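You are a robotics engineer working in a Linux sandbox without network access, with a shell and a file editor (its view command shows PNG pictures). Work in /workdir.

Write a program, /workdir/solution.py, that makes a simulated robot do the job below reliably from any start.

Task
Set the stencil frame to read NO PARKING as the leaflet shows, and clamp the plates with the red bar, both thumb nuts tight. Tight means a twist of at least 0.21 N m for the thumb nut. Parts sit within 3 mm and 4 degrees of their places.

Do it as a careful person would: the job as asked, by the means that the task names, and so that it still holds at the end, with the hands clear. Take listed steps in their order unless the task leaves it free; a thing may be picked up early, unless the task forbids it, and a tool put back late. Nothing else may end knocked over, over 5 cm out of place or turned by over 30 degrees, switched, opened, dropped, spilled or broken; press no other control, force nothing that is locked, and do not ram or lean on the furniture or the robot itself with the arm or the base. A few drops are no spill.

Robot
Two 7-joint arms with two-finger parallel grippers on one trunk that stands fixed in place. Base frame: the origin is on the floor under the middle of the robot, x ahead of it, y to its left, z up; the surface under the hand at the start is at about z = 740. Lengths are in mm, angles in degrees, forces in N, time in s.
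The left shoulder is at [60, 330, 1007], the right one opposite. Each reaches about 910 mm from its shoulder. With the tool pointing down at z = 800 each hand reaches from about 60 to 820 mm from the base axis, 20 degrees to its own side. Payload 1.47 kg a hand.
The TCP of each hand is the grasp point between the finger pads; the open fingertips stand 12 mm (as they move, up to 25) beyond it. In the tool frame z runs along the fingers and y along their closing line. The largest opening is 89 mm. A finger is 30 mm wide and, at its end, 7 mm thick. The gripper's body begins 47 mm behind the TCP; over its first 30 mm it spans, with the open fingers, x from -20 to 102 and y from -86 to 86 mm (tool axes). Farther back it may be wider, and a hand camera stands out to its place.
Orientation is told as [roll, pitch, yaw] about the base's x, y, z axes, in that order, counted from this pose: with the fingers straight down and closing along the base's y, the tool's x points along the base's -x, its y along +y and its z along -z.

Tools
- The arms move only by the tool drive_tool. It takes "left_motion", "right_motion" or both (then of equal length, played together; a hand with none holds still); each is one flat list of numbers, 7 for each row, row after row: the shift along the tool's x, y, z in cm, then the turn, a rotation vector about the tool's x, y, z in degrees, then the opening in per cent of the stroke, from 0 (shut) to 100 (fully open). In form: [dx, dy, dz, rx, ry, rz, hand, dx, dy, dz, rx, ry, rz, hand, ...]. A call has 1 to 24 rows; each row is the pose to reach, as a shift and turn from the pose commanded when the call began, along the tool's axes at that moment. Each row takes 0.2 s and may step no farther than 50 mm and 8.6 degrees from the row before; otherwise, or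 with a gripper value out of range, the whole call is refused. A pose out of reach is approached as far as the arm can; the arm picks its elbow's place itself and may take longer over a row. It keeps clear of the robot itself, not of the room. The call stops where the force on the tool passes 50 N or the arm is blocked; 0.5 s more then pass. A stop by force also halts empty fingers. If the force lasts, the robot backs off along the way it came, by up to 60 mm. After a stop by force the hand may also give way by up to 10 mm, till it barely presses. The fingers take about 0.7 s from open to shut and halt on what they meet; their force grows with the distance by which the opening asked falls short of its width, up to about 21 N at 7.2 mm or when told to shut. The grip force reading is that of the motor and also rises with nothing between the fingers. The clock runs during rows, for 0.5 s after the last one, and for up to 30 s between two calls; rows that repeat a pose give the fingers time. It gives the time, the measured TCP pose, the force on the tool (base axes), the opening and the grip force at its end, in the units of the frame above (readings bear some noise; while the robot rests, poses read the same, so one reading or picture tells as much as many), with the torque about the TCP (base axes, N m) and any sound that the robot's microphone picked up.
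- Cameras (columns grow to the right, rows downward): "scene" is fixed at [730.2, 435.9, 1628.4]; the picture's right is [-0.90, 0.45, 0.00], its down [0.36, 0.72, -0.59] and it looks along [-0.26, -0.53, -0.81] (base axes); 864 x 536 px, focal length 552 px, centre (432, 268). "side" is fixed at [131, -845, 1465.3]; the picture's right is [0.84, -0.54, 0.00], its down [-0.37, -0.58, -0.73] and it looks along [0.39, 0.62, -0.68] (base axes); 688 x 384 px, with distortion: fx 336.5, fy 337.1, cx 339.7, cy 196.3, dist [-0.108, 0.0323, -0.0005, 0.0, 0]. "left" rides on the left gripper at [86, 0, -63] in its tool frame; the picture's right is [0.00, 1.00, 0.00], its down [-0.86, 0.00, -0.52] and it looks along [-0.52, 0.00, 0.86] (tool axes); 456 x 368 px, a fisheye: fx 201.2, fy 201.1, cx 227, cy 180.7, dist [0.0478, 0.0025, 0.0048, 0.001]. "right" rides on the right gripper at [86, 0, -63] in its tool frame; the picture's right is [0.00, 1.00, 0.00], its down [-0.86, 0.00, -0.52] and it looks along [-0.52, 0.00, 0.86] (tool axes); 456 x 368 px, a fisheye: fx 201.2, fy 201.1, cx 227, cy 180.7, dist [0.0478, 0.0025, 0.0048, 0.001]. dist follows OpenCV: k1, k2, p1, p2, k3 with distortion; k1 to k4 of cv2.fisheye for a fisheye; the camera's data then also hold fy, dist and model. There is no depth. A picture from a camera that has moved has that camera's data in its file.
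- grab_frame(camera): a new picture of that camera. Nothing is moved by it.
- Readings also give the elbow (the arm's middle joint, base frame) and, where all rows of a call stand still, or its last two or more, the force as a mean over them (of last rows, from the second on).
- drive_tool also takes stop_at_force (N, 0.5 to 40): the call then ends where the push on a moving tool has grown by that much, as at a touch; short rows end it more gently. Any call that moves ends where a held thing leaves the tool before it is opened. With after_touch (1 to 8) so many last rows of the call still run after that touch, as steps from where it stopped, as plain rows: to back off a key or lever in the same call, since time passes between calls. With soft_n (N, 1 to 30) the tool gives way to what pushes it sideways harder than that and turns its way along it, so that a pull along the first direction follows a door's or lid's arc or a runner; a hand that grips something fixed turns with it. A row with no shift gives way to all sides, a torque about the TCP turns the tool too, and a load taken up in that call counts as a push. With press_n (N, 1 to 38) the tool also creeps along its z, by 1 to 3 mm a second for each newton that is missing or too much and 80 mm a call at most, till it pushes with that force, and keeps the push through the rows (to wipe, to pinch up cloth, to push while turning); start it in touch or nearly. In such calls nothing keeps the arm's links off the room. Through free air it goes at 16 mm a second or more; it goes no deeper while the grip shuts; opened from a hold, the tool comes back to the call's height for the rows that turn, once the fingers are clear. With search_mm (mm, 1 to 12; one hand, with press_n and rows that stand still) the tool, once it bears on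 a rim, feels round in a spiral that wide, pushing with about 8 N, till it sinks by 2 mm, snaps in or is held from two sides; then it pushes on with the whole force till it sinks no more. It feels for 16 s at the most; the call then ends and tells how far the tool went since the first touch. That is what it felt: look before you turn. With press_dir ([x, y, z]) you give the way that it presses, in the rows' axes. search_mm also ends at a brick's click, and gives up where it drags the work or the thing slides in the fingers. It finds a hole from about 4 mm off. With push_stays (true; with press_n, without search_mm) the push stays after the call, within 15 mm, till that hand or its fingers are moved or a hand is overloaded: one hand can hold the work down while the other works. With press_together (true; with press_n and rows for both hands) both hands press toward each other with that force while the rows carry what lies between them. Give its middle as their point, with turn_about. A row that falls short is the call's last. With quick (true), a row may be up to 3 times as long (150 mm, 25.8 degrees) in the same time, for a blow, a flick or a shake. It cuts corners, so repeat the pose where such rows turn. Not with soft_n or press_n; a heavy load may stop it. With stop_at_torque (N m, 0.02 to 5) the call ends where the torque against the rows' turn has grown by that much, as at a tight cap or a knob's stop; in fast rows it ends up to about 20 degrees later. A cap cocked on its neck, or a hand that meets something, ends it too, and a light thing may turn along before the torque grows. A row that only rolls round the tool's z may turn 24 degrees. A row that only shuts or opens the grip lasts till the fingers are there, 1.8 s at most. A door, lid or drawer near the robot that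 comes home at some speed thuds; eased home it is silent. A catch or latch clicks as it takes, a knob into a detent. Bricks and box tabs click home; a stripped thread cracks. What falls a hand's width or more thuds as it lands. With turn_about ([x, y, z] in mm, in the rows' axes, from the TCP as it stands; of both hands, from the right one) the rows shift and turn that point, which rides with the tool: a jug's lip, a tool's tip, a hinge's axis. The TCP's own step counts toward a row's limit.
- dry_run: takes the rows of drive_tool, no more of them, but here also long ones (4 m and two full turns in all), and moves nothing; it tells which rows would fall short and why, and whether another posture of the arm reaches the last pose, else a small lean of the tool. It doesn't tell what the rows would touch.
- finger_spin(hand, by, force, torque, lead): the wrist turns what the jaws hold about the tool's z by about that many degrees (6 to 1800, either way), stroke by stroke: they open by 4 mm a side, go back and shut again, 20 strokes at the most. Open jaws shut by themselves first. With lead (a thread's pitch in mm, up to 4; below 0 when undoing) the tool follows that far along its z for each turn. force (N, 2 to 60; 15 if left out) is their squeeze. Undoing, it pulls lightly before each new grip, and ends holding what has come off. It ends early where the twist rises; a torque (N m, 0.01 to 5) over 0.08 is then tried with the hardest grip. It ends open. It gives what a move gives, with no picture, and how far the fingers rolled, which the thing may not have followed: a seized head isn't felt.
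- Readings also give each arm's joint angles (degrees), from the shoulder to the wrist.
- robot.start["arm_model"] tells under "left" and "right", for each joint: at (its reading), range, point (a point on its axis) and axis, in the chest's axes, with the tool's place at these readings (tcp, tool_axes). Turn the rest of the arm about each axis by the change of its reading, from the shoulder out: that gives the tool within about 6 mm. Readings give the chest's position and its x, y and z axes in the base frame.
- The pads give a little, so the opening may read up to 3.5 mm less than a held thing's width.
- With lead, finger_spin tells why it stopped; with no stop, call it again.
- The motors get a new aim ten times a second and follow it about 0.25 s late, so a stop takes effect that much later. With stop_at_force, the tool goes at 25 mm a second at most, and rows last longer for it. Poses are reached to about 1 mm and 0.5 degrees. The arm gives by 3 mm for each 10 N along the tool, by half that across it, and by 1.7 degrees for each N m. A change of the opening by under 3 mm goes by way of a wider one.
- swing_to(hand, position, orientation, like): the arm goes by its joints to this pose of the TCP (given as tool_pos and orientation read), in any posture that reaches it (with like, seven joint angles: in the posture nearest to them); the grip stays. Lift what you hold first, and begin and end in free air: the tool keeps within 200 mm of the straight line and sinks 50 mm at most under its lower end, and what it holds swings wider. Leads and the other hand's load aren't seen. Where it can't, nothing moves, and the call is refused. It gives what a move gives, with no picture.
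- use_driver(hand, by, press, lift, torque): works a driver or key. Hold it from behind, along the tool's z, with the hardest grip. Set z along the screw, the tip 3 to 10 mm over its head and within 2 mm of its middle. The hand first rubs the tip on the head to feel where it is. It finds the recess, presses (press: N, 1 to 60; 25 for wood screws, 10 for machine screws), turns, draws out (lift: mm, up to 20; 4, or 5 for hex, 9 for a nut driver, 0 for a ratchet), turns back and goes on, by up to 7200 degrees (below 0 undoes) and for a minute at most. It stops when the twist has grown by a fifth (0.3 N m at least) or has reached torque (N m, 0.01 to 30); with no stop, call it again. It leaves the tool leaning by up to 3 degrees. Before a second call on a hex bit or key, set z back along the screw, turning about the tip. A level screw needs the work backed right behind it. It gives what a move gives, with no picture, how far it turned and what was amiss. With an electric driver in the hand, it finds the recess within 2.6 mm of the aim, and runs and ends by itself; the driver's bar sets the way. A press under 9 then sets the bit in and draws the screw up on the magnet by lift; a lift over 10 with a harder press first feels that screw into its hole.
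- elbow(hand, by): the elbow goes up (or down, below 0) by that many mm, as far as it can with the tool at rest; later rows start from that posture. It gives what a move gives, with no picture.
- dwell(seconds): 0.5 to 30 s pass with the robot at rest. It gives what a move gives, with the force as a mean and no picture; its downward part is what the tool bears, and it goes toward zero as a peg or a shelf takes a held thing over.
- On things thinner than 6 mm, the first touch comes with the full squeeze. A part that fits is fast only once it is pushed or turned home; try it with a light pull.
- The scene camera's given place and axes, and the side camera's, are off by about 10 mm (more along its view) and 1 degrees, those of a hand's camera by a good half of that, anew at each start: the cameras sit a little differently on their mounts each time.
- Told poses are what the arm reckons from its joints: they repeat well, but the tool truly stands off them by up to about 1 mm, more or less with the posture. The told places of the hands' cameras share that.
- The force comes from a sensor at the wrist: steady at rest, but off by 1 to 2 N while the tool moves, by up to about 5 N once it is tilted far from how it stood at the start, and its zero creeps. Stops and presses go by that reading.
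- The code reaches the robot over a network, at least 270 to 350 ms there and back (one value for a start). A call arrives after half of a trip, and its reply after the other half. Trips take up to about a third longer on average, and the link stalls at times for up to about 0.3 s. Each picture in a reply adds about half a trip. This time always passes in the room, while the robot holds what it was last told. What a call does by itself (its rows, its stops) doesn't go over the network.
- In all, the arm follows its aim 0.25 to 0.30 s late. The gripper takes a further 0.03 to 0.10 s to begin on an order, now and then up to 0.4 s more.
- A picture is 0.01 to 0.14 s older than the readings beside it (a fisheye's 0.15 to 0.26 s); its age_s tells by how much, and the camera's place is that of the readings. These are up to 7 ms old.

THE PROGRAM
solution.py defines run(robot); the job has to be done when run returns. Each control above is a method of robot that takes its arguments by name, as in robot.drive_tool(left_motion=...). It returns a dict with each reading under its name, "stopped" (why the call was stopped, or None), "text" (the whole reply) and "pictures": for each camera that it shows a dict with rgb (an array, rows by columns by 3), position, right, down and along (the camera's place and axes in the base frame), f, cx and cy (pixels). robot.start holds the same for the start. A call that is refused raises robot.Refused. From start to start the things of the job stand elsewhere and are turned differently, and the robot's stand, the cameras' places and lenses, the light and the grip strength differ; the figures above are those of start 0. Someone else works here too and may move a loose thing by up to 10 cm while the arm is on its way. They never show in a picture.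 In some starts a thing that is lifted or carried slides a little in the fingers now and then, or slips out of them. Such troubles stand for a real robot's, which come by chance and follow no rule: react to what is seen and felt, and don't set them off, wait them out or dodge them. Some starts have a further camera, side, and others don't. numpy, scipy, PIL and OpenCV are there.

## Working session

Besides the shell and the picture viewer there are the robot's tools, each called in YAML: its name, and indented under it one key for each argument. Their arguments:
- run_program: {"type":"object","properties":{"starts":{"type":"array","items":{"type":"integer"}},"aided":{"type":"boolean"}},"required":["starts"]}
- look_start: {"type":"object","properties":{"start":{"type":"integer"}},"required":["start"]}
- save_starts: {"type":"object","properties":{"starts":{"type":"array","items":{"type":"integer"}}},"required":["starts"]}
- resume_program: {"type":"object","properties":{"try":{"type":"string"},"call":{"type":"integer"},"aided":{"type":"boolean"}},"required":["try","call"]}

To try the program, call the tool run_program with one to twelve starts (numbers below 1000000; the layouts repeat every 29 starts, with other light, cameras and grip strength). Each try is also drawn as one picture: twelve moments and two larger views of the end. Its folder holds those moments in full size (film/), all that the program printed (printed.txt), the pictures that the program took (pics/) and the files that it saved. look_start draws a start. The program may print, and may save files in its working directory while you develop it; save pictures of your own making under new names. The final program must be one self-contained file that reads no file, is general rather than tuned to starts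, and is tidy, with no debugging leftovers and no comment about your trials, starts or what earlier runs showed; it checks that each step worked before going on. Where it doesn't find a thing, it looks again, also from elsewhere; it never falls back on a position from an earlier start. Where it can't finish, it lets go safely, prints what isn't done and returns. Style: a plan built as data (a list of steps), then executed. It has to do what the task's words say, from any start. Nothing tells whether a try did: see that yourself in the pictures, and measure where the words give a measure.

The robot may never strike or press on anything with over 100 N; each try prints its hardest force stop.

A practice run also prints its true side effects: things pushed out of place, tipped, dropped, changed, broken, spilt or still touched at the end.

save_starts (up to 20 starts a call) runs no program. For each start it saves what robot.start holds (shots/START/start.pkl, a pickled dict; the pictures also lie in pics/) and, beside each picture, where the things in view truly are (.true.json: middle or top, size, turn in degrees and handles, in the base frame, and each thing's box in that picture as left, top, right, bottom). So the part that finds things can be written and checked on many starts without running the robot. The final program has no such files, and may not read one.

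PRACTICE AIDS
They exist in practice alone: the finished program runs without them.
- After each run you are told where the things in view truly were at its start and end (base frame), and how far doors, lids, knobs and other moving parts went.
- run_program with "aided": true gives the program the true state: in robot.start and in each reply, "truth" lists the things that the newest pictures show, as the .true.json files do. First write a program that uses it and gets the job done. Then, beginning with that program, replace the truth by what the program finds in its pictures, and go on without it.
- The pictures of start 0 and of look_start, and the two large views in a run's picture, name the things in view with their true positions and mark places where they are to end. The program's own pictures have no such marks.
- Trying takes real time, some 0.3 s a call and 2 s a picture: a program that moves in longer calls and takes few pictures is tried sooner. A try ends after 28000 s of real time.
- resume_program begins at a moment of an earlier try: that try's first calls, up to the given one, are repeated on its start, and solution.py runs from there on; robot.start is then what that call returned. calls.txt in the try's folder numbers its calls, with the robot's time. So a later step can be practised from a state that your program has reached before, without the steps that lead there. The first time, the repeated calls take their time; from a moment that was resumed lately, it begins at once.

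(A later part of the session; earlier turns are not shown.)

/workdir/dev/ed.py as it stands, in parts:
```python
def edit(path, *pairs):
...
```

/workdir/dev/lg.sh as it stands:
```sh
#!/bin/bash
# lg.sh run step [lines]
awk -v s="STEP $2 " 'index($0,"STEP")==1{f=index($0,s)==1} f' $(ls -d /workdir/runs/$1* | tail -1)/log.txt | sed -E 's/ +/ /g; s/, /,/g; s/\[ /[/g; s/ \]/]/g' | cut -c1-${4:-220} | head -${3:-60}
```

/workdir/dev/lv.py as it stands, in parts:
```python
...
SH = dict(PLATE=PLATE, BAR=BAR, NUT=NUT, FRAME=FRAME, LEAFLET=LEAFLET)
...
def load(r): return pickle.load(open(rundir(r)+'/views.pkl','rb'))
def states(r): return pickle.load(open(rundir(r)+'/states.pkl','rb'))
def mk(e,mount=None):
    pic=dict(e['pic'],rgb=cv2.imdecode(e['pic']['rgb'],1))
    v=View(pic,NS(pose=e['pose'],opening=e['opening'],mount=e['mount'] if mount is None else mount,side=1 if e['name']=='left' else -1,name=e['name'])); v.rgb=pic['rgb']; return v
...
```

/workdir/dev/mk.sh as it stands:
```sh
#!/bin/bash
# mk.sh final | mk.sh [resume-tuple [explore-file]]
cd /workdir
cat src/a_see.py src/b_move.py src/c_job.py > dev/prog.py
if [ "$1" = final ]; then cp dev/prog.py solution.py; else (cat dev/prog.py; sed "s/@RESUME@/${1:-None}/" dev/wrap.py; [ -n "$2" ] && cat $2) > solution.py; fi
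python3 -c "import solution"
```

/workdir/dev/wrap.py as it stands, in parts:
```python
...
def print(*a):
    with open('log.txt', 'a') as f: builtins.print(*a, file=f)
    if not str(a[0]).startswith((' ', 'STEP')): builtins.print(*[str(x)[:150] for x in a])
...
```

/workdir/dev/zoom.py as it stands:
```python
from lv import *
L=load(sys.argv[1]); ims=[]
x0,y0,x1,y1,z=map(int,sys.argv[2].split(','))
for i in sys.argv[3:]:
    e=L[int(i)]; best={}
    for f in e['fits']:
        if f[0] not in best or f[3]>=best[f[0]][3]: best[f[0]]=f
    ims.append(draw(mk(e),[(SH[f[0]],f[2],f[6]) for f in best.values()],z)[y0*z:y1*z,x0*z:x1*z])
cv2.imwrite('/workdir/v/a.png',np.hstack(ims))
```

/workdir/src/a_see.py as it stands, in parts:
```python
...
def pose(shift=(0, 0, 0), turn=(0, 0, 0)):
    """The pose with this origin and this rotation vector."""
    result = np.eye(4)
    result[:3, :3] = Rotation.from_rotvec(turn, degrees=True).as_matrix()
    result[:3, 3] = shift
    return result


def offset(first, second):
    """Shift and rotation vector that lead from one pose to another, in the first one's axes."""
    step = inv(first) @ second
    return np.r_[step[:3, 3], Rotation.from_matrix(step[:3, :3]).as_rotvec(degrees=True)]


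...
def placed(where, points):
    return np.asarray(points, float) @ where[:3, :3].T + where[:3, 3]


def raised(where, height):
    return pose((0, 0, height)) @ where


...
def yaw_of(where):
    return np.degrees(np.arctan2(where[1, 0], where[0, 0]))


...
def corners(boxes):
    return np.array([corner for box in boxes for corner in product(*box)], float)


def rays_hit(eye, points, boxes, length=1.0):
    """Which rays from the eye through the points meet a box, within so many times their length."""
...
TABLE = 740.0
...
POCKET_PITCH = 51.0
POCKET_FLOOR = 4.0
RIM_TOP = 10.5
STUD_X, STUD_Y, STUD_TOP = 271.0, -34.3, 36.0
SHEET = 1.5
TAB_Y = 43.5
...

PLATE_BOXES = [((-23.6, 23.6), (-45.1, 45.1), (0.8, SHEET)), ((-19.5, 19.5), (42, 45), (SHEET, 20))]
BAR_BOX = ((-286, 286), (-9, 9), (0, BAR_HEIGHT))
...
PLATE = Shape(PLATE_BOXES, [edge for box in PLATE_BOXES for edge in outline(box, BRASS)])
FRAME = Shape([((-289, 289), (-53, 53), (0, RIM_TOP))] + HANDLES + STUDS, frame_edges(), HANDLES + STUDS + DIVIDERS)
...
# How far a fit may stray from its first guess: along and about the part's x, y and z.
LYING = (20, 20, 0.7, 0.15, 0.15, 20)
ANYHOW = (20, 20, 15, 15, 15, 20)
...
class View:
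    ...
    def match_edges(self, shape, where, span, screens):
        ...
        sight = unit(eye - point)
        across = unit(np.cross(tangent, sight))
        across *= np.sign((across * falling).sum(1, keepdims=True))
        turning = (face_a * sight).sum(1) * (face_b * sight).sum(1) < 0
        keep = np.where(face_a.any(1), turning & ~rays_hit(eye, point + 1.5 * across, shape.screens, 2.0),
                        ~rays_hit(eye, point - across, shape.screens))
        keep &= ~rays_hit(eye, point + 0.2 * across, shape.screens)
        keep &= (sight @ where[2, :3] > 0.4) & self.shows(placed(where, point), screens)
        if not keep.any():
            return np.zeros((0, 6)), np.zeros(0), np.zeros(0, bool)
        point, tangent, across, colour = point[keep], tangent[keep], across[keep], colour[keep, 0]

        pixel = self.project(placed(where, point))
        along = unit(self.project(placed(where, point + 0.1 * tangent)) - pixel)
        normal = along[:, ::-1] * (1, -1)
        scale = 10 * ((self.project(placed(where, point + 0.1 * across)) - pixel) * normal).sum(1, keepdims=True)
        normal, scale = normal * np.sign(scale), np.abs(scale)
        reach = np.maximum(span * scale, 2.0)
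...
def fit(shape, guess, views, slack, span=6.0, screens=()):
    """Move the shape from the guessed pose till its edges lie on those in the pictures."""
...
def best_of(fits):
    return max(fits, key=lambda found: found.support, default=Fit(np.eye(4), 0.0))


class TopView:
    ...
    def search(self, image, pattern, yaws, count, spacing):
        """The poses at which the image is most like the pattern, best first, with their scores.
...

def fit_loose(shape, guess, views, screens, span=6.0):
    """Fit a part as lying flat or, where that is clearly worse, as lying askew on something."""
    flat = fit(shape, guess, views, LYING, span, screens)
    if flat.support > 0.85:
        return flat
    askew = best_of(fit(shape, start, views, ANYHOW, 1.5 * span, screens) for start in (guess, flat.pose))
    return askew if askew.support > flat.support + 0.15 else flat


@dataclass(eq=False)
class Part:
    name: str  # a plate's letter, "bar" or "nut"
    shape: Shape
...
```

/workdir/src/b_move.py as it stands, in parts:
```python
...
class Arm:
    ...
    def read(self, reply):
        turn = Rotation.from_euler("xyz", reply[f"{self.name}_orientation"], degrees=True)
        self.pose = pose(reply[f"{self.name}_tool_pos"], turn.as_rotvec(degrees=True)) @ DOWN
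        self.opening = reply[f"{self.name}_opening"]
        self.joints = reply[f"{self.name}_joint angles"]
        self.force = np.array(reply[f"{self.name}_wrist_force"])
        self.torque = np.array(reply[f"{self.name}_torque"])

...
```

View /workdir/v/a.png

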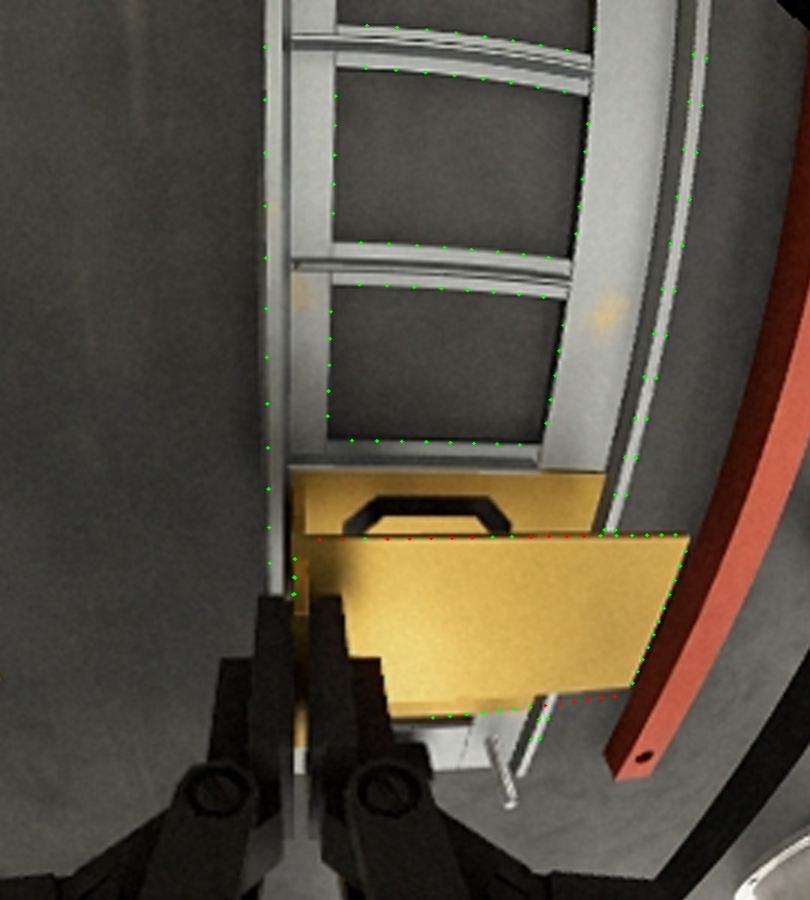

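View /workdir/v/b.png

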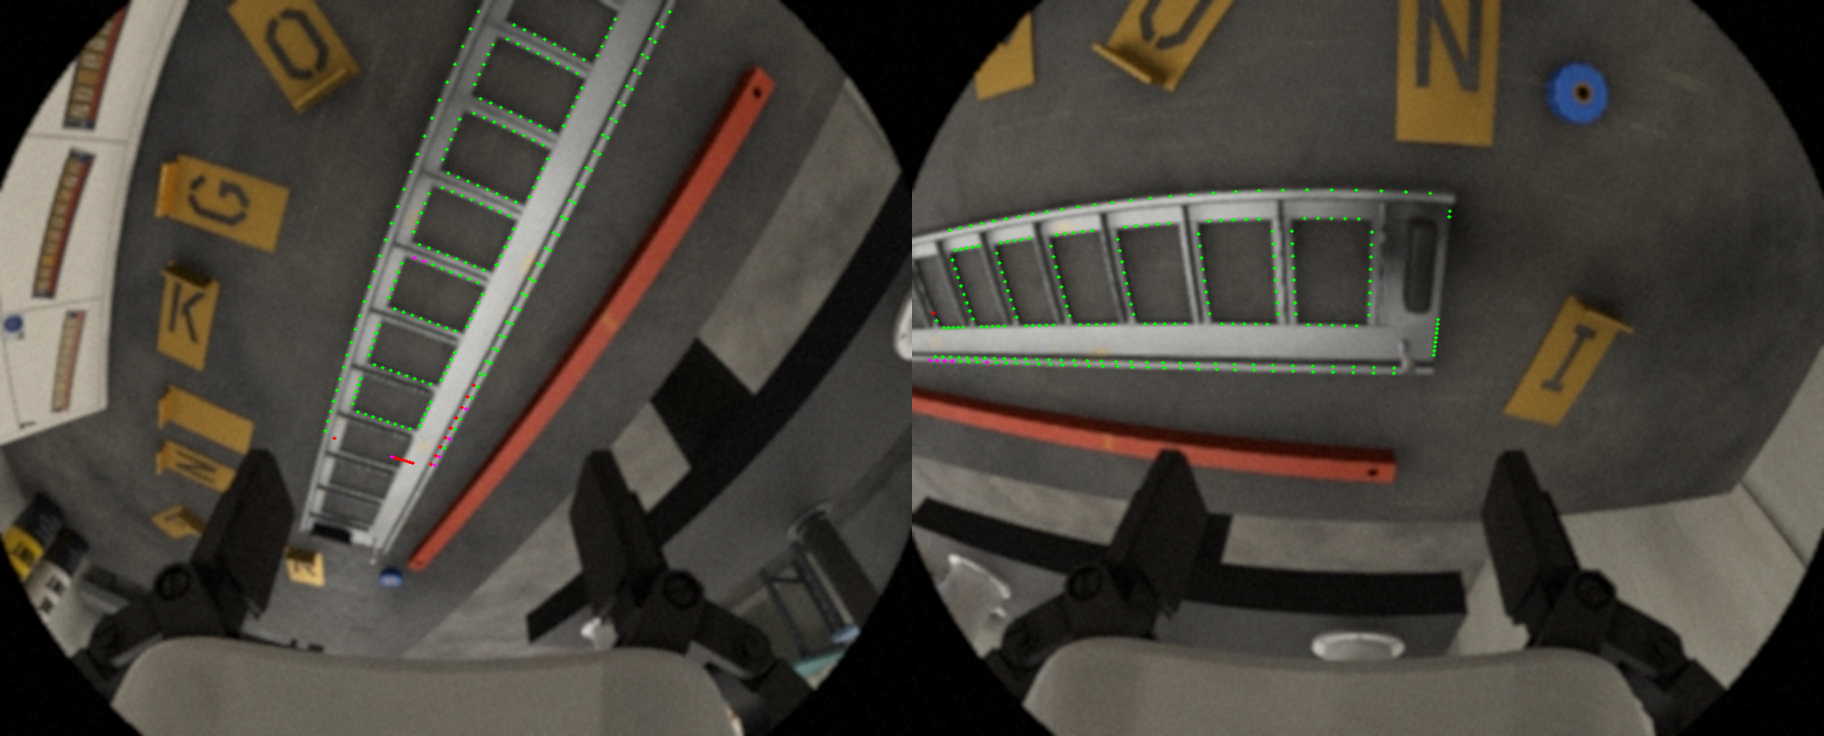

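```bash
cd /workdir && for s in 10 11; do dev/lg.sh 009_start0 $s 200 170 | grep -E -A2 "view .* (carry|set_plate)|^set|set_plate>lower" | grep -vE "^--|set_grip|recover" | sed -E 's/ q\[[^]]*\]//; s/ T\[[^]]*\]//' | head -24; done; python3 - <<'E'
import re,numpy as np
L=open('/workdir/runs/009_start0/log.txt').read().split('\n'); D={}
for a,b in zip(L,L[1:]):
    if b.startswith('   miss') and 'STOP' not in a and a.startswith('  c'):
        D.setdefault(a.split()[3],[]).append([float(x) for x in re.search(r'\[(.*)\]',b).group(1).split()])
np.set_printoptions(precision=2,suppress=True)
for k,v in D.items(): print(k,len(v),np.percentile(np.abs(v),68,axis=0),np.percentile(np.abs(v),90,axis=0))
E
```

```text
 c170 view 39 right carry
 fit PLATE 0.91 d[0.52 0.12 0.89 0.62 -0.51 -0.08] at[381.73 -278.42 790.44 0.35 -0.18 -92.13]
 fit FRAME 1.00 d[-1. 0.7 -0.25 -0.01 -0.08 0.01] at[387.97 -144.04 739.75 -0.01 -0.08 -92.14]
 c173 t338.7 drive set_plate>lower r [425.1,-324.2,778.8] [0.7,-0.2,87.8] F[0.5,-0.8,0.4] o3.3/18.8 STOP stopped in row 7 (right h
 miss r [-0.06 -0.28 6.08 -0.16 0.02 0.04]
 c174 t339.8 drive set_plate>move>follow r [425.1,-325.6,785.5] [0.8,-0.2,87.7] F[-0.3,-0.2,-0.2] o2.6/18.1 
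 c175 t342.0 drive set_plate>lower r [425.0,-325.2,778.8] [0.8,-0.2,87.7] F[-0.2,-0.2,0.6] o2.6/18.3 STOP stopped in row 7 (right h
 miss r [-0.11 0.12 6.08 -0.06 0.02 -0.06]
 c176 t343.1 drive set_plate>move>follow r [424.7,-322.6,784.8] [0.8,-0.2,87.7] F[-0.1,-0.3,-0.6] o2.6/18.5 
 c177 t344.7 drive set_plate>lower r [425.4,-322.4,784.4] [0.7,-0.2,87.7] F[0.1,-0.1,0.5] o2.6/18.3 STOP stopped in row 4 (right ha
 miss r [0.19 0.12 11.68 -0.16 0.02 -0.06]
 c180 view 40 right set_plate
 fit PLATE 0.67 d[-3.05 -0.16 0.01 0. -0. -0.05] at[381.27 -319.36 744.01 -0.01 -0.08 -92.18]
 fit PLATE 0.68 d[-1.95 -0.12 5.65 0.54 8.71 -0.15] at[381.27 -320.45 749.65 0.52 8.63 -92.24]
set plate 9,'N': the plate does not lie in its pocket
 c181 t349.6 drive go>travel>follow r [424.9,-321.0,821.8] [0.2,0.0,87.7] F[0.1,-0.4,0.5] o22.1/0.1 
 miss r [0.16 -0.03 -0.21 0.19 -0.08 -0.12]
set plate 9,'N': the fingers met something
 c184 t355.2 drive lift>move>follow r [424.6,-321.3,830.3] [0.0,-0.1,88.2] F[0.0,-0.4,0.3] o22.1/0.0 
 miss r [-0.28 -0.21 0.33 -0.04 -0.16 0.35]
 c191 view 43 right carry
 fit PLATE 0.72 d[1.32 0.71 4.29 -1.38 6.91 0.84] at[382.83 -279.66 793.27 -1.37 6.88 -91.24]
 fit FRAME 1.00 d[-0.99 0.83 -0.22 -0.02 -0.06 -0.05] at[388.1 -144.06 739.78 -0.02 -0.06 -92.2]
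 c194 t369.9 drive set_plate>lower r [424.3,-319.9,777.1] [-1.3,6.7,87.2] F[-0.5,-0.7,0.8] o2.6/18.2 STOP stopped in row 7 (rig
 c231 view 53 right carry
 fit PLATE 0.75 d[0.59 0.81 1.94 0.19 -0.84 0.77] at[380.64 -329.35 790.64 0.23 -1.13 -91.47]
 fit FRAME 1.00 d[-1.03 0.71 -0.3 -0.02 -0.03 -0.05] at[387.98 -144.01 739.7 -0.02 -0.03 -92.2]
 c234 t445.5 drive set_plate>lower r [422.3,-376.1,779.2] [0.1,-0.3,87.2] F[1.4,-1.9,0.6] o3.3/18.4 STOP stopped in row 7 (rig
 miss r [0.33 -0.5 7.42 -0.21 0.23 0.17]
 c235 t446.6 drive set_plate>move>follow r [421.0,-377.0,784.6] [0.2,-0.5,86.9] F[0.0,0.0,-0.5] o2.6/18.1 
 c236 t448.9 drive set_plate>lower r [422.8,-376.4,778.3] [0.2,-0.4,87.1] F[2.7,-0.3,1.0] o3.3/18.0 STOP stopped in row 7 (righ
 miss r [0.88 0.6 6.52 -0.11 0.13 0.07]
 c237 t450.2 drive set_plate>move>follow r [420.8,-374.6,783.8] [0.3,-0.5,86.9] F[-0.1,-0.1,-0.6] o2.6/18.2 
 c238 t451.6 drive set_plate>lower r [421.7,-373.7,783.4] [0.2,-0.5,87.0] F[-0.2,-0.1,-0.2] o2.6/17.5 STOP stopped in row 3 (rig
 miss r [-0.33 0.5 11.63 -0.11 0.03 -0.03]
 c241 view 54 right set_plate
 fit PLATE 0.61 d[-3.35 0.07 0.01 0.01 0. 0.44] at[379.37 -369.99 743.83 -0.02 -0.03 -91.76]
 fit PLATE 0.81 d[-1. 0.41 9.09 4.25 11.66 -1.06] at[379.62 -372.35 752.91 4.18 11.66 -92.84]
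set plate 10,'G': the plate does not lie in its pocket
 c242 t456.7 drive go>travel>follow r [419.8,-382.1,832.8] [-4.3,-11.6,87.4] F[-0.4,-0.2,-0.3] o22.1/0.1 
 miss r [-0.39 -0.43 -0.44 -0.12 0.06 0.24]
set plate 10,'G': the move was stopped: stopped in row 3 (right hand): the held thing left the tool; the commanded pose is now the measured one
 miss r [-0.2 -0.4 23.4 0.1 0.1 0.]
set plate 10,'G': the move was stopped: stopped in row 3 (right hand): the held thing left the tool; the commanded pose is now the measured one
 miss r [0.2 0.2 24.4 0.3 0. 0.]
 c266 view 58 right carry
 fit PLATE 0.60 d[7.97 -0.8 7.35 1.7 -0.9 0.42] at[379.13 -336.98 796.54 1.59 -0.74 -91.68]
 fit FRAME 1.00 d[-0.97 0.42 -0.25 -0.01 -0.03 -0.18] at[387.69 -144.07 739.75 -0.01 -0.03 -92.33]
locate_frame>swing 2 [0.07 0.88 0.44 0.44 0.1  0.14] [0.09 1.03 0.48 0.48 0.1  0.18]
park>travel>follow 14 [0.4  0.27 0.58 0.1  0.1  0.16] [0.87 0.38 0.77 0.2  0.27 0.3 ]
survey>swing 8 [0.4  0.4  0.28 0.2  0.18 0.11] [0.84 0.93 0.4  0.23 0.23 0.19]
go>travel>follow 60 [0.52 0.58 0.5  0.12 0.19 0.19] [1.04 0.99 0.87 0.22 0.3  0.32]
fetch>pick>lower 17 [0.41 0.55 0.35 0.18 0.13 0.21] [0.76 0.88 0.62 0.26 0.28 0.25]
fetch>pick>set_grip 17 [0.48 0.49 0.42 0.15 0.16 0.19] [0.54 0.75 0.63 0.21 0.27 0.24]
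lift>move>follow 37 [0.39 0.44 0.39 0.11 0.13 0.14] [0.69 0.87 0.6  0.16 0.2  0.25]
set_plate>move>follow 44 [0.49 0.5  0.75 0.11 0.1  0.2 ] [1.   1.26 1.96 0.18 0.18 0.24]
set_plate>let_go>set_grip 13 [0.3  0.44 0.12 0.15 0.16 0.14] [0.43 0.76 0.46 0.22 0.24 0.22]
recover>set_grip 4 [0.87 1.65 0.19 0.11 0.09 0.01] [0.94 1.82 0.51 0.21 0.15 0.12]
pick>go>travel 2 [0.51 0.12 0.37 0.1  0.07 0.14] [0.54 0.14 0.46 0.1  0.09 0.18]
go>travel>swing 3 [0.46 0.16 0.27 0.1  0.14 0.07] [0.52 0.17 0.36 0.1  0.18 0.16]
make_room>park>travel 1 [0.07 0.73 0.1  0.1  0.   0.1 ] [0.07 0.73 0.1  0.1  0.   0.1 ]
park>travel>swing 1 [0.17 0.33 0.3  0.   0.   0.  ] [0.17 0.33 0.3  0.   0.   0.  ]
seek>go>travel 1 [0.18 0.06 0.5  0.   0.1  0.  ] [0.18 0.06 0.5  0.   0.1  0.  ]
lay_bar>travel>follow 2 [1.18 0.25 0.64 0.11 0.1  0.25] [1.32 0.29 0.69 0.12 0.1  0.32]
lay_bar>lower 1 [0.92 0.02 0.84 0.07 0.03 0.11] [0.92 0.02 0.84 0.07 0.03 0.11]
lay_bar>set_grip 1 [0.88 0.02 0.71 0.06 0.03 0.19] [0.88 0.02 0.71 0.06 0.03 0.19]
lay_bar>follow 1 [0.5  0.43 0.36 0.07 0.23 0.04] [0.5  0.43 0.36 0.07 0.23 0.04]
lay_bar>move>follow 2 [0.39 0.26 0.75 0.   0.02 0.19] [0.43 0.34 0.86 0.   0.02 0.21]
lay_bar>let_go>set_grip 1 [0.04 0.28 0.03 0.   0.11 0.02] [0.04 0.28 0.03 0.   0.11 0.02]
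```

```bash
cd /workdir && dev/lg.sh 009_start0 11 200 170 | grep -A14 -E "c243" | grep -v miss| sed -E 's/ q\[[^]]*\]//' ; dev/lg.sh 009_start0 12 100 250| grep -v "fit BAR 0.[0-3]" | sed -E 's/ T\[[^]]*\]//g' | grep -v miss
```

```text
 c243 view 55 right pick
 fit PLATE 0.67 d[0.68 -0.06 0.3 -0.01 -0.01 -0.6] at[379.5 -373.07 753.06 4.04 11.7 -93.45]
 fit PLATE 0.80 d[-0.35 -0.61 -2.89 -3.62 -1.5 0.93] at[379.27 -371.4 750.11 0.72 10.12 -91.96]
 fit PLATE 0.80 d[-1.04 -0.57 -3.22 -3.63 -1.49 1.54] at[379.26 -371.38 750.08 0.7 10.15 -91.95]
 fit PLATE 0.45 d[-0.56 -0.47 -0.02 0. 0. -0.6] at[380.07 -372.93 752.81 -4.05 -11.7 86.54]
 fit PLATE 0.62 d[6.98 -0.9 -15.25 7.65 -8.94 1.9] at[382.11 -362.57 739.48 2.91 -20.57 89.24]
 fit PLATE 0.66 d[7.72 -0.13 -15.61 4.98 -9.17 1.57] at[381.94 -362.3 739.13 0.4 -20.81 88.48]
 c244 t460.2 drive fetch>pick>lower r [420.2,-383.1,788.6] [-3.8,-11.8,86.3] F[0.1,-0.2,0.4] T[0.01,0.0,0.02] o22.1/0.1 
 c245 t461.9 drive fetch>pick>set_grip r [420.6,-383.4,788.9] [-4.0,-11.7,86.4] F[1.8,-0.9,1.2] T[-0.04,-0.08,0.05] o3.3/17.9 
 c246 t463.5 drive lift>move>follow r [420.1,-383.2,822.5] [-3.9,-11.8,86.3] F[-0.3,-0.1,0.1] T[0.0,-0.04,-0.01] o0.0/17.5 STOP stopped in row 3
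set plate 10,'G': the move was stopped: stopped in row 3 (right hand): the held thing left the tool; the commanded pose is now the measured one
 c247 t467.5 drive recover>lower r [419.9,-383.6,791.4] [-3.8,-11.7,86.3] F[-0.3,-0.5,0.6] T[0.02,-0.02,-0.01] o0.0/17.0 STOP stopped in row 16 (
STEP 12 lay the bar over the studs after call 334 t=692.3 real=1232
 c335 t694.8 drive lay_bar>travel>follow r [280.3,-319.1,816.2] [-0.1,-0.1,88.5] F[0.2,-0.6,0.2] o34.0/0.1 q[8 -38 -7 177 -6 41 98] 
 c336 view 78 right lay_bar
 c337 t700.0 drive lay_bar>travel>follow l [291.6,50.9,816.0] [-0.1,0.1,-91.8] F[-0.2,-0.2,-0.2] o34.3/0.1 q[3 -6 49 150 8 35 132] 
 c338 view 79 left lay_bar
 fit BAR 0.85 d[-1.31 0.18 0.34 0. 0.03 0.06] at[287.23 -133.01 740.04 -0.03 0.03 -91.79]
 c339 t703.5 drive lay_bar>lower l [292.1,51.9,771.3] [-0.1,0.0,-91.9] F[-0.1,-0.2,0.0] o34.3/0.0 q[2 6 47 151 -9 25 145] r [280.7,-317.3,772.4] [0.1,-0.1,88.5] F[0.0,-0.2,0.2] o34.0/0.1 q[8 -24 -7 179 -6 26 98] 
 c340 t705.2 drive lay_bar>set_grip l [292.0,51.9,771.3] [-0.1,0.0,-92.0] F[0.2,-0.3,0.0] o18.2/20.9 q[2 6 47 151 -9 25 145] r [280.8,-317.3,772.6] [0.1,-0.1,88.4] F[-0.1,-0.4,0.9] o18.2/20.9 q[8 -24 -7 179 -6 26 9
 c341 t706.6 drive lift>move>follow l [292.1,51.7,816.5] [-0.2,-0.1,-92.1] F[-0.8,-0.1,-0.8] o18.2/20.5 q[2 -6 49 150 9 35 131] r [280.5,-317.7,817.3] [0.0,-0.1,88.2] F[0.7,-0.5,-0.6] o18.2/21.1 q[8 -38 -7 177 
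 c342 t708.1 drive lay_bar>follow l [318.4,43.1,818.3] [0.0,0.2,-92.4] F[-0.5,-2.7,-1.2] o18.2/20.8 q[0 -1 48 145 1 35 135] r [305.6,-326.3,819.6] [0.2,-0.1,88.1] F[0.0,2.4,-0.7] o18.2/20.9 q[8 -31 -9 172 -7 39
 c343 view 80 left lay_bar
 fit BAR 1.00 d[2.17 -1.51 -0.38 -0.03 -0.15 -0.14] at[311.15 -144.17 785.52 0.02 0.08 -92.29]
 fit FRAME 1.00 d[0.57 -0.25 0.14 0.02 0.04 -0.22] at[386.96 -145.58 740.14 0.02 0.04 -92.37]
 c344 view 81 right lay_bar
 fit BAR 0.99 d[0.07 -1.31 -0.42 0.1 0.04 0.04] at[311.62 -142.09 786.72 -0.02 0.05 -92.05]
 fit FRAME 1.00 d[-1.57 0.01 0.14 0.01 -0.01 -0.04] at[387.3 -143.45 740.14 0.01 -0.01 -92.19]
 c345 t710.8 drive lay_bar>move>follow l [359.9,43.4,819.2] [0.0,0.3,-92.4] F[-0.5,-1.1,-1.2] o18.2/20.5 q[-2 6 45 139 -7 37 137] r [347.0,-325.9,821.1] [0.2,-0.1,88.0] F[0.3,0.6,-0.3] o18.2/21.1 q[9 -20 -9 164 -
 c346 t711.9 drive lay_bar>move>follow l [359.7,43.0,812.7] [0.0,0.3,-92.3] F[-0.2,-0.7,-0.9] o18.2/21.2 q[-1 7 45 139 -9 36 138] r [346.7,-326.3,814.3] [0.2,-0.1,88.0] F[0.3,0.3,-0.7] o18.2/20.9 q[9 -19 -9 165 
 c347 view 82 left lay_bar
 c348 view 83 right lay_bar
 c349 t718.0 drive lay_bar>lower l [360.1,42.7,778.5] [0.0,0.4,-92.5] F[0.1,-0.3,0.0] o18.2/20.6 q[-1 15 43 140 -20 31 146] r [346.4,-326.4,779.8] [0.2,-0.2,87.9] F[-0.4,-0.5,0.6] o18.2/20.7 q[9 -11 -10 166 -4 25 
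 c350 t719.5 drive lay_bar>let_go>set_grip l [360.1,42.7,778.5] [0.0,0.4,-92.5] F[0.1,-0.2,0.0] o32.7/0.1 q[-1 15 43 140 -20 31 146] r [346.4,-326.4,779.8] [0.2,-0.2,87.9] F[-0.1,-0.6,0.3] o31.7/0.1 q[9 -11 -10 1
 c351 t721.0 drive lift>move>follow l [359.3,42.9,823.7] [0.1,0.3,-92.5] F[0.1,-0.2,0.4] o32.3/0.1 q[-5 5 48 139 -7 38 137] r [346.1,-326.9,825.3] [0.1,-0.2,87.9] F[-0.1,-0.1,0.3] o31.7/0.0 q[8 -22 -9 164 -5 37 
 c352 view 84 left lay_bar
 c353 view 85 right lay_bar
 fit BAR 0.85 d[-0.8 -0.16 0.26 0. -0.06 0.06] at[353.17 -142.36 746.01 0. -0.04 -92.19]
ALL DONE calls 353 t=721.0 real=1293
```

```bash
cd /workdir && python3 - <<'E'
import sys; sys.path.insert(0,'dev'); from ed import edit
edit('src/a_see.py',"POCKET_FLOOR = 4.0","POCKET_FLOOR = 4.5","RIM_TOP = 10.5","RIM_TOP = 11.0","SHEET = 1.5","SHEET = 2.0",
"(0.8, SHEET)","(1.2, SHEET)",
'''        if not keep.any():
''','''        for other, boxes in screens:
            if boxes is shape.boxes:  # no edge shows against another part of the same kind
                step = inv(other) @ where
                keep &= ~rays_hit(placed(step, eye), placed(step, point + 1.5 * across), boxes, np.inf)
        if not keep.any():
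''',
"LYING = (20, 20, 0.7,","LYING = (20, 20, 0.3,",
('def fit_loose','@dataclass(eq=False)'),'''def fit_loose(shape, guess, views, screens, span=6.0):
    """Fit a part as lying flat or, where that is clearly worse, as lying askew on something."""
    flat = fit(shape, pose(guess[:3, 3], (0, 0, yaw_of(guess))), views, LYING, span, screens)
    if flat.support > 0.9:
        return flat
    askew = best_of(fit(shape, start, views, ANYHOW, reach, screens)
                    for start in (guess, flat.pose) for reach in (0.6 * span, 1.5 * span))
    sunk = placed(askew.pose, corners(shape.boxes))[:, 2].min() < TABLE - 3
    return askew if askew.support > flat.support + 0.1 and not sunk else flat


''')
E
dev/mk.sh; cat > dev/t7.py <<'E'
from lv import *
for r in ('008','009_start0'):
    L=load(r); S=states(r)
    for i,e in enumerate(L):
        s=[s for s in S.values() if s['calls']<e['call']][-1]
        if e['who'] not in ('carry','set_plate'): continue
        scr=[(raised(t[2],0),SH[t[1]].boxes) for t in s['fitted'].values()]
        v=mk(e); v.tool=raised(v.tool,0.5); g=e['fits'][0][1]
        if e['who']=='carry':
            g=raised(g,.5)
            a=fit(PLATE,g,[v],(.5,.5,.1,.3,.1,.3),2.5,scr); b=fit(PLATE,g,[v],(5,.5,5,.5,8,.3),6,scr)
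            if i%2: print(i,'held %.2f'%a.support,offset(g,a.pose),'%.2f'%b.support,offset(g,b.pose))
        else:
            a=fit_loose(PLATE,g,[v],scr+[(s['frame'],FRAME.screens)],4); print(i,'   seat %.2f'%a.support,offset(g,a.pose))
E
python3 dev/t7.py | sort -k2,2 -s
```

```text
12    seat 1.00 [ 1.1  -0.2   0.21 -0.06  0.05 -0.1 ]
15    seat 1.00 [-0.48  0.51  1.94  0.15  1.27 -0.1 ]
18    seat 0.95 [-0.26  0.55  0.08  0.    0.02  0.55]
21    seat 0.93 [-0.84  0.51  0.09 -0.04  0.01  1.06]
24    seat 0.97 [-0.76 -0.32 -0.05  0.01 -0.01  0.13]
27    seat 1.00 [-2.05  0.76  5.58  0.43  8.52 -0.23]
30    seat 1.00 [-1.93 -0.88  1.96 -2.01  7.58  2.14]
33    seat 0.98 [-0.27  0.12  0.12  0.01 -0.03  0.05]
36    seat 1.00 [-0.19  0.18  0.14 -0.02  0.01  0.74]
39    seat 1.00 [-2.71 -0.48  3.28 -1.49  7.49  2.57]
42    seat 0.91 [ 2.56  0.37  0.    0.02 -0.13 -0.26]
45    seat 1.00 [-1.84  0.73  5.29  0.34  8.28  0.14]
48    seat 1.00 [-1.67  0.7   4.97  0.41  8.04 -0.49]
51    seat 1.00 [ 1.94 -0.25  0.23 -0.08 -0.11 -0.26]
54    seat 1.00 [-1.98  0.44  5.24  0.77  8.45 -0.38]
57    seat 1.00 [ 1.86 -0.36  0.22 -0.02 -0.05 -0.45]
60    seat 1.00 [-1.27  0.62  5.03  0.56  8.06  0.19]
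63    seat 1.00 [-1.43  0.54  4.79  0.24  8.22 -0.31]
66    seat 1.00 [-1.12  0.83  4.89  0.52  8.28  0.03]
69    seat 1.00 [-0.85  0.39  4.62 -0.06  8.27 -0.14]
12    seat 1.00 [ 1.17  0.11  0.1  -0.01  0.01 -0.41]
15    seat 1.00 [ 0.87 -0.33  0.31 -0.09 -0.06  0.22]
22    seat 0.98 [-0.46 -0.54  0.15 -0.03 -0.    0.51]
25    seat 0.98 [-1.2  -1.26 -0.15  0.04  0.01  0.33]
28    seat 0.96 [ 0.27  0.51  0.02  0.01 -0.06 -0.17]
31    seat 0.98 [ 1.31  0.67  3.19  1.44 -0.31 -0.93]
34    seat 1.00 [ 0.26  0.19  0.12 -0.01 -0.07 -0.29]
37    seat 0.98 [-0.91  0.    0.06 -0.    0.08  1.04]
40    seat 0.96 [-1.82 -0.07  6.23  1.24  8.82 -0.32]
44    seat 1.00 [-2.41 -0.71  4.01 -0.85  8.81  1.25]
51    seat 0.98 [ 0.72  0.2   0.21 -0.   -0.02  0.4 ]
54    seat 0.96 [-1.82  0.37  6.88  1.74  9.2  -0.18]
77    seat 1.00 [ 0.24 -0.81  0.17 -0.    0.04 -0.16]
11 held 1.00 [-0.3  -0.   -0.01 -0.08 -0.02  0.27] 1.00 [-0.14 -0.07 -0.22 -0.22 -0.27  0.23]
17 held 1.00 [ 0.95 -0.04 -0.04  0.22  0.01 -0.03] 1.00 [ 0.24 -0.2  -1.09  0.15  1.23  0.1 ]
23 held 1.00 [ 0.74 -0.03 -0.03  0.27  0.01  0.25] 1.00 [ 0.54 -0.4  -0.53  0.28  0.53  0.11]
29 held 0.94 [-0.07 -0.01 -0.03  0.31  0.    0.03] 0.85 [-0.72 -0.35 -1.43  0.2  -0.78  0.08]
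35 held 0.98 [ 1.26 -0.3  -0.05  0.26  0.02  0.15] 1.00 [ 0.63 -0.41 -0.29  0.39  1.76  0.13]
41 held 1.00 [-0.63  0.32  0.01 -0.14 -0.01 -0.08] 1.00 [-1.02  0.39  0.4   0.1  -0.01 -0.  ]
47 held 0.83 [-0.31  0.38 -0.   -0.41 -0.01  0.42] 1.00 [ 1.22  0.33 -1.71 -0.61 -1.26  0.27]
53 held 1.00 [-0.47  0.55 -0.07  0.16  0.    0.27] 1.00 [ 0.07  0.38 -0.7  -0.24 -0.23  0.07]
59 held 0.63 [-2.25  0.32 -0.09  0.02 -0.03  0.18] 1.00 [-0.17  0.3  -1.36 -0.07 -3.5   0.13]
65 held 0.81 [-0.55  0.29 -0.01 -0.07 -0.02  0.08] 1.00 [ 0.77  0.3  -1.47 -0.08 -1.2   0.06]
11 held 1.00 [ 0.01  0.05  0.    0.09 -0.03  0.05] 1.00 [ 0.15 -0.01 -0.17  0.05 -0.52  0.  ]
17 held 1.00 [-0.19 -0.14 -0.    0.09 -0.   -0.06] 1.00 [-0.32 -0.21 -0.09  0.12 -0.   -0.02]
21 held 0.61 [-0.38 -0.22  0.01 -0.07 -0.   -0.11] 1.00 [ 1.03 -0.23  1.19  0.01 -4.1  -0.08]
27 held 1.00 [-0.28  0.4  -0.05  0.17 -0.01  0.1 ] 1.00 [ 0.11  0.29 -0.52 -0.16 -0.28  0.01]
33 held 0.92 [-0.25  0.29 -0.04 -0.01  0.02  0.18] 1.00 [ 1.16  0.23 -1.6  -0.39 -0.42  0.18]
39 held 1.00 [ 0.13  0.08 -0.02  0.1  -0.01  0.02] 1.00 [ 0.24  0.07 -0.08  0.06 -0.57  0.04]
43 held 0.36 [ 0.39 -0.37 -0.01  0.11  0.    0.03] 1.00 [ 0.96 -0.43  3.65  0.    7.71 -0.05]
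53 held 0.95 [-0.25 -0.24  0.03 -0.14  0.    0.11] 0.94 [ 0.26  0.18  0.81  0.22 -0.41  0.13]
```

```bash
cd /workdir && grep -B12 -A4 "view 31 " runs/009_start0/log.txt | grep -v "set_grip" | sed -E 's/ +/ /g; s/ q\[[^]]*\]//' | cut -c1-150; python3 dev/zoom.py 009_start0 95,60,255,230,5 31 34
```

```text
 fit PLATE 0.67 d[ 0.6 -0.01 0.52 0.15 0.01 0.75] at[ 388.23 -126.03 789.08 0.07 -0.03 -91.35]
 fit FRAME 1.00 d[ 0.26 0.58 0.19 -0.02 -0.02 -0.11] at[ 387.8 -145.29 740.19 -0.02 -0.02 -92.26]
 c127 t256.4 drive set_plate>move>follow l [430.7, -173.1, 814.0] [0.0, 0.3, 87.4] F[-0.1, -0.6, -1.1] T[0.08, -0.05, -0.01] o2.6/18.2 
 miss l [ 0.45 -0.16 -0.6 0.02 -0.03 0.2 ]
 c128 t257.9 drive set_plate>move>follow l [430.3, -172.5, 785.6] [0.0, 0.3, 87.4] F[-0.1, -0.3, -0.6] T[0.05, -0.04, 0.0] o2.6/18.7 
 miss l [ 0.05 0.44 -1. 0.02 -0.03 0.2 ]
 c129 t260.2 drive set_plate>lower l [430.5, -173.0, 778.1] [0.0, 0.3, 87.4] F[-0.3, -0.3, 0.5] T[0.06, -0.06, -0.01] o2.6/17.7 STOP stopped in row 7 
 miss l [ 0.25 -0.06 4.5 0.02 -0.03 0.2 ]
 miss l [ 0.21 -0.05 -0. 0.01 -0.02 0.17]
 c131 t263.1 drive lift>move>follow l [429.8, -172.2, 822.8] [0.0, 0.3, 87.4] F[-0.1, -0.3, -0.1] T[0.06, -0.01, -0.01] o13.9/0.1 
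 miss l [-0.52 0.76 -0.3 0.01 -0.02 0.14]
 c132 view 31 left set_plate
 fit PLATE 0.95 d[ 0.34 0.43 1.52 -0.05 0.01 -0.05] at[ 387.22 -171.13 745.72 -0.07 -0.01 -92.32]
STEP 8 set plate 7, 'K' after call 132 t=263.1 real=466
 c133 t268.1 drive park>travel>follow l [390.8, 427.6, 911.3] [0.1, 0.0, 136.3] F[-0.4, -0.5, 0.0] T[0.07, -0.06, -0.01] o13.9/0.0 
 miss l [ 0.8 0.11 1.3 0.1 0. -0.14]
```

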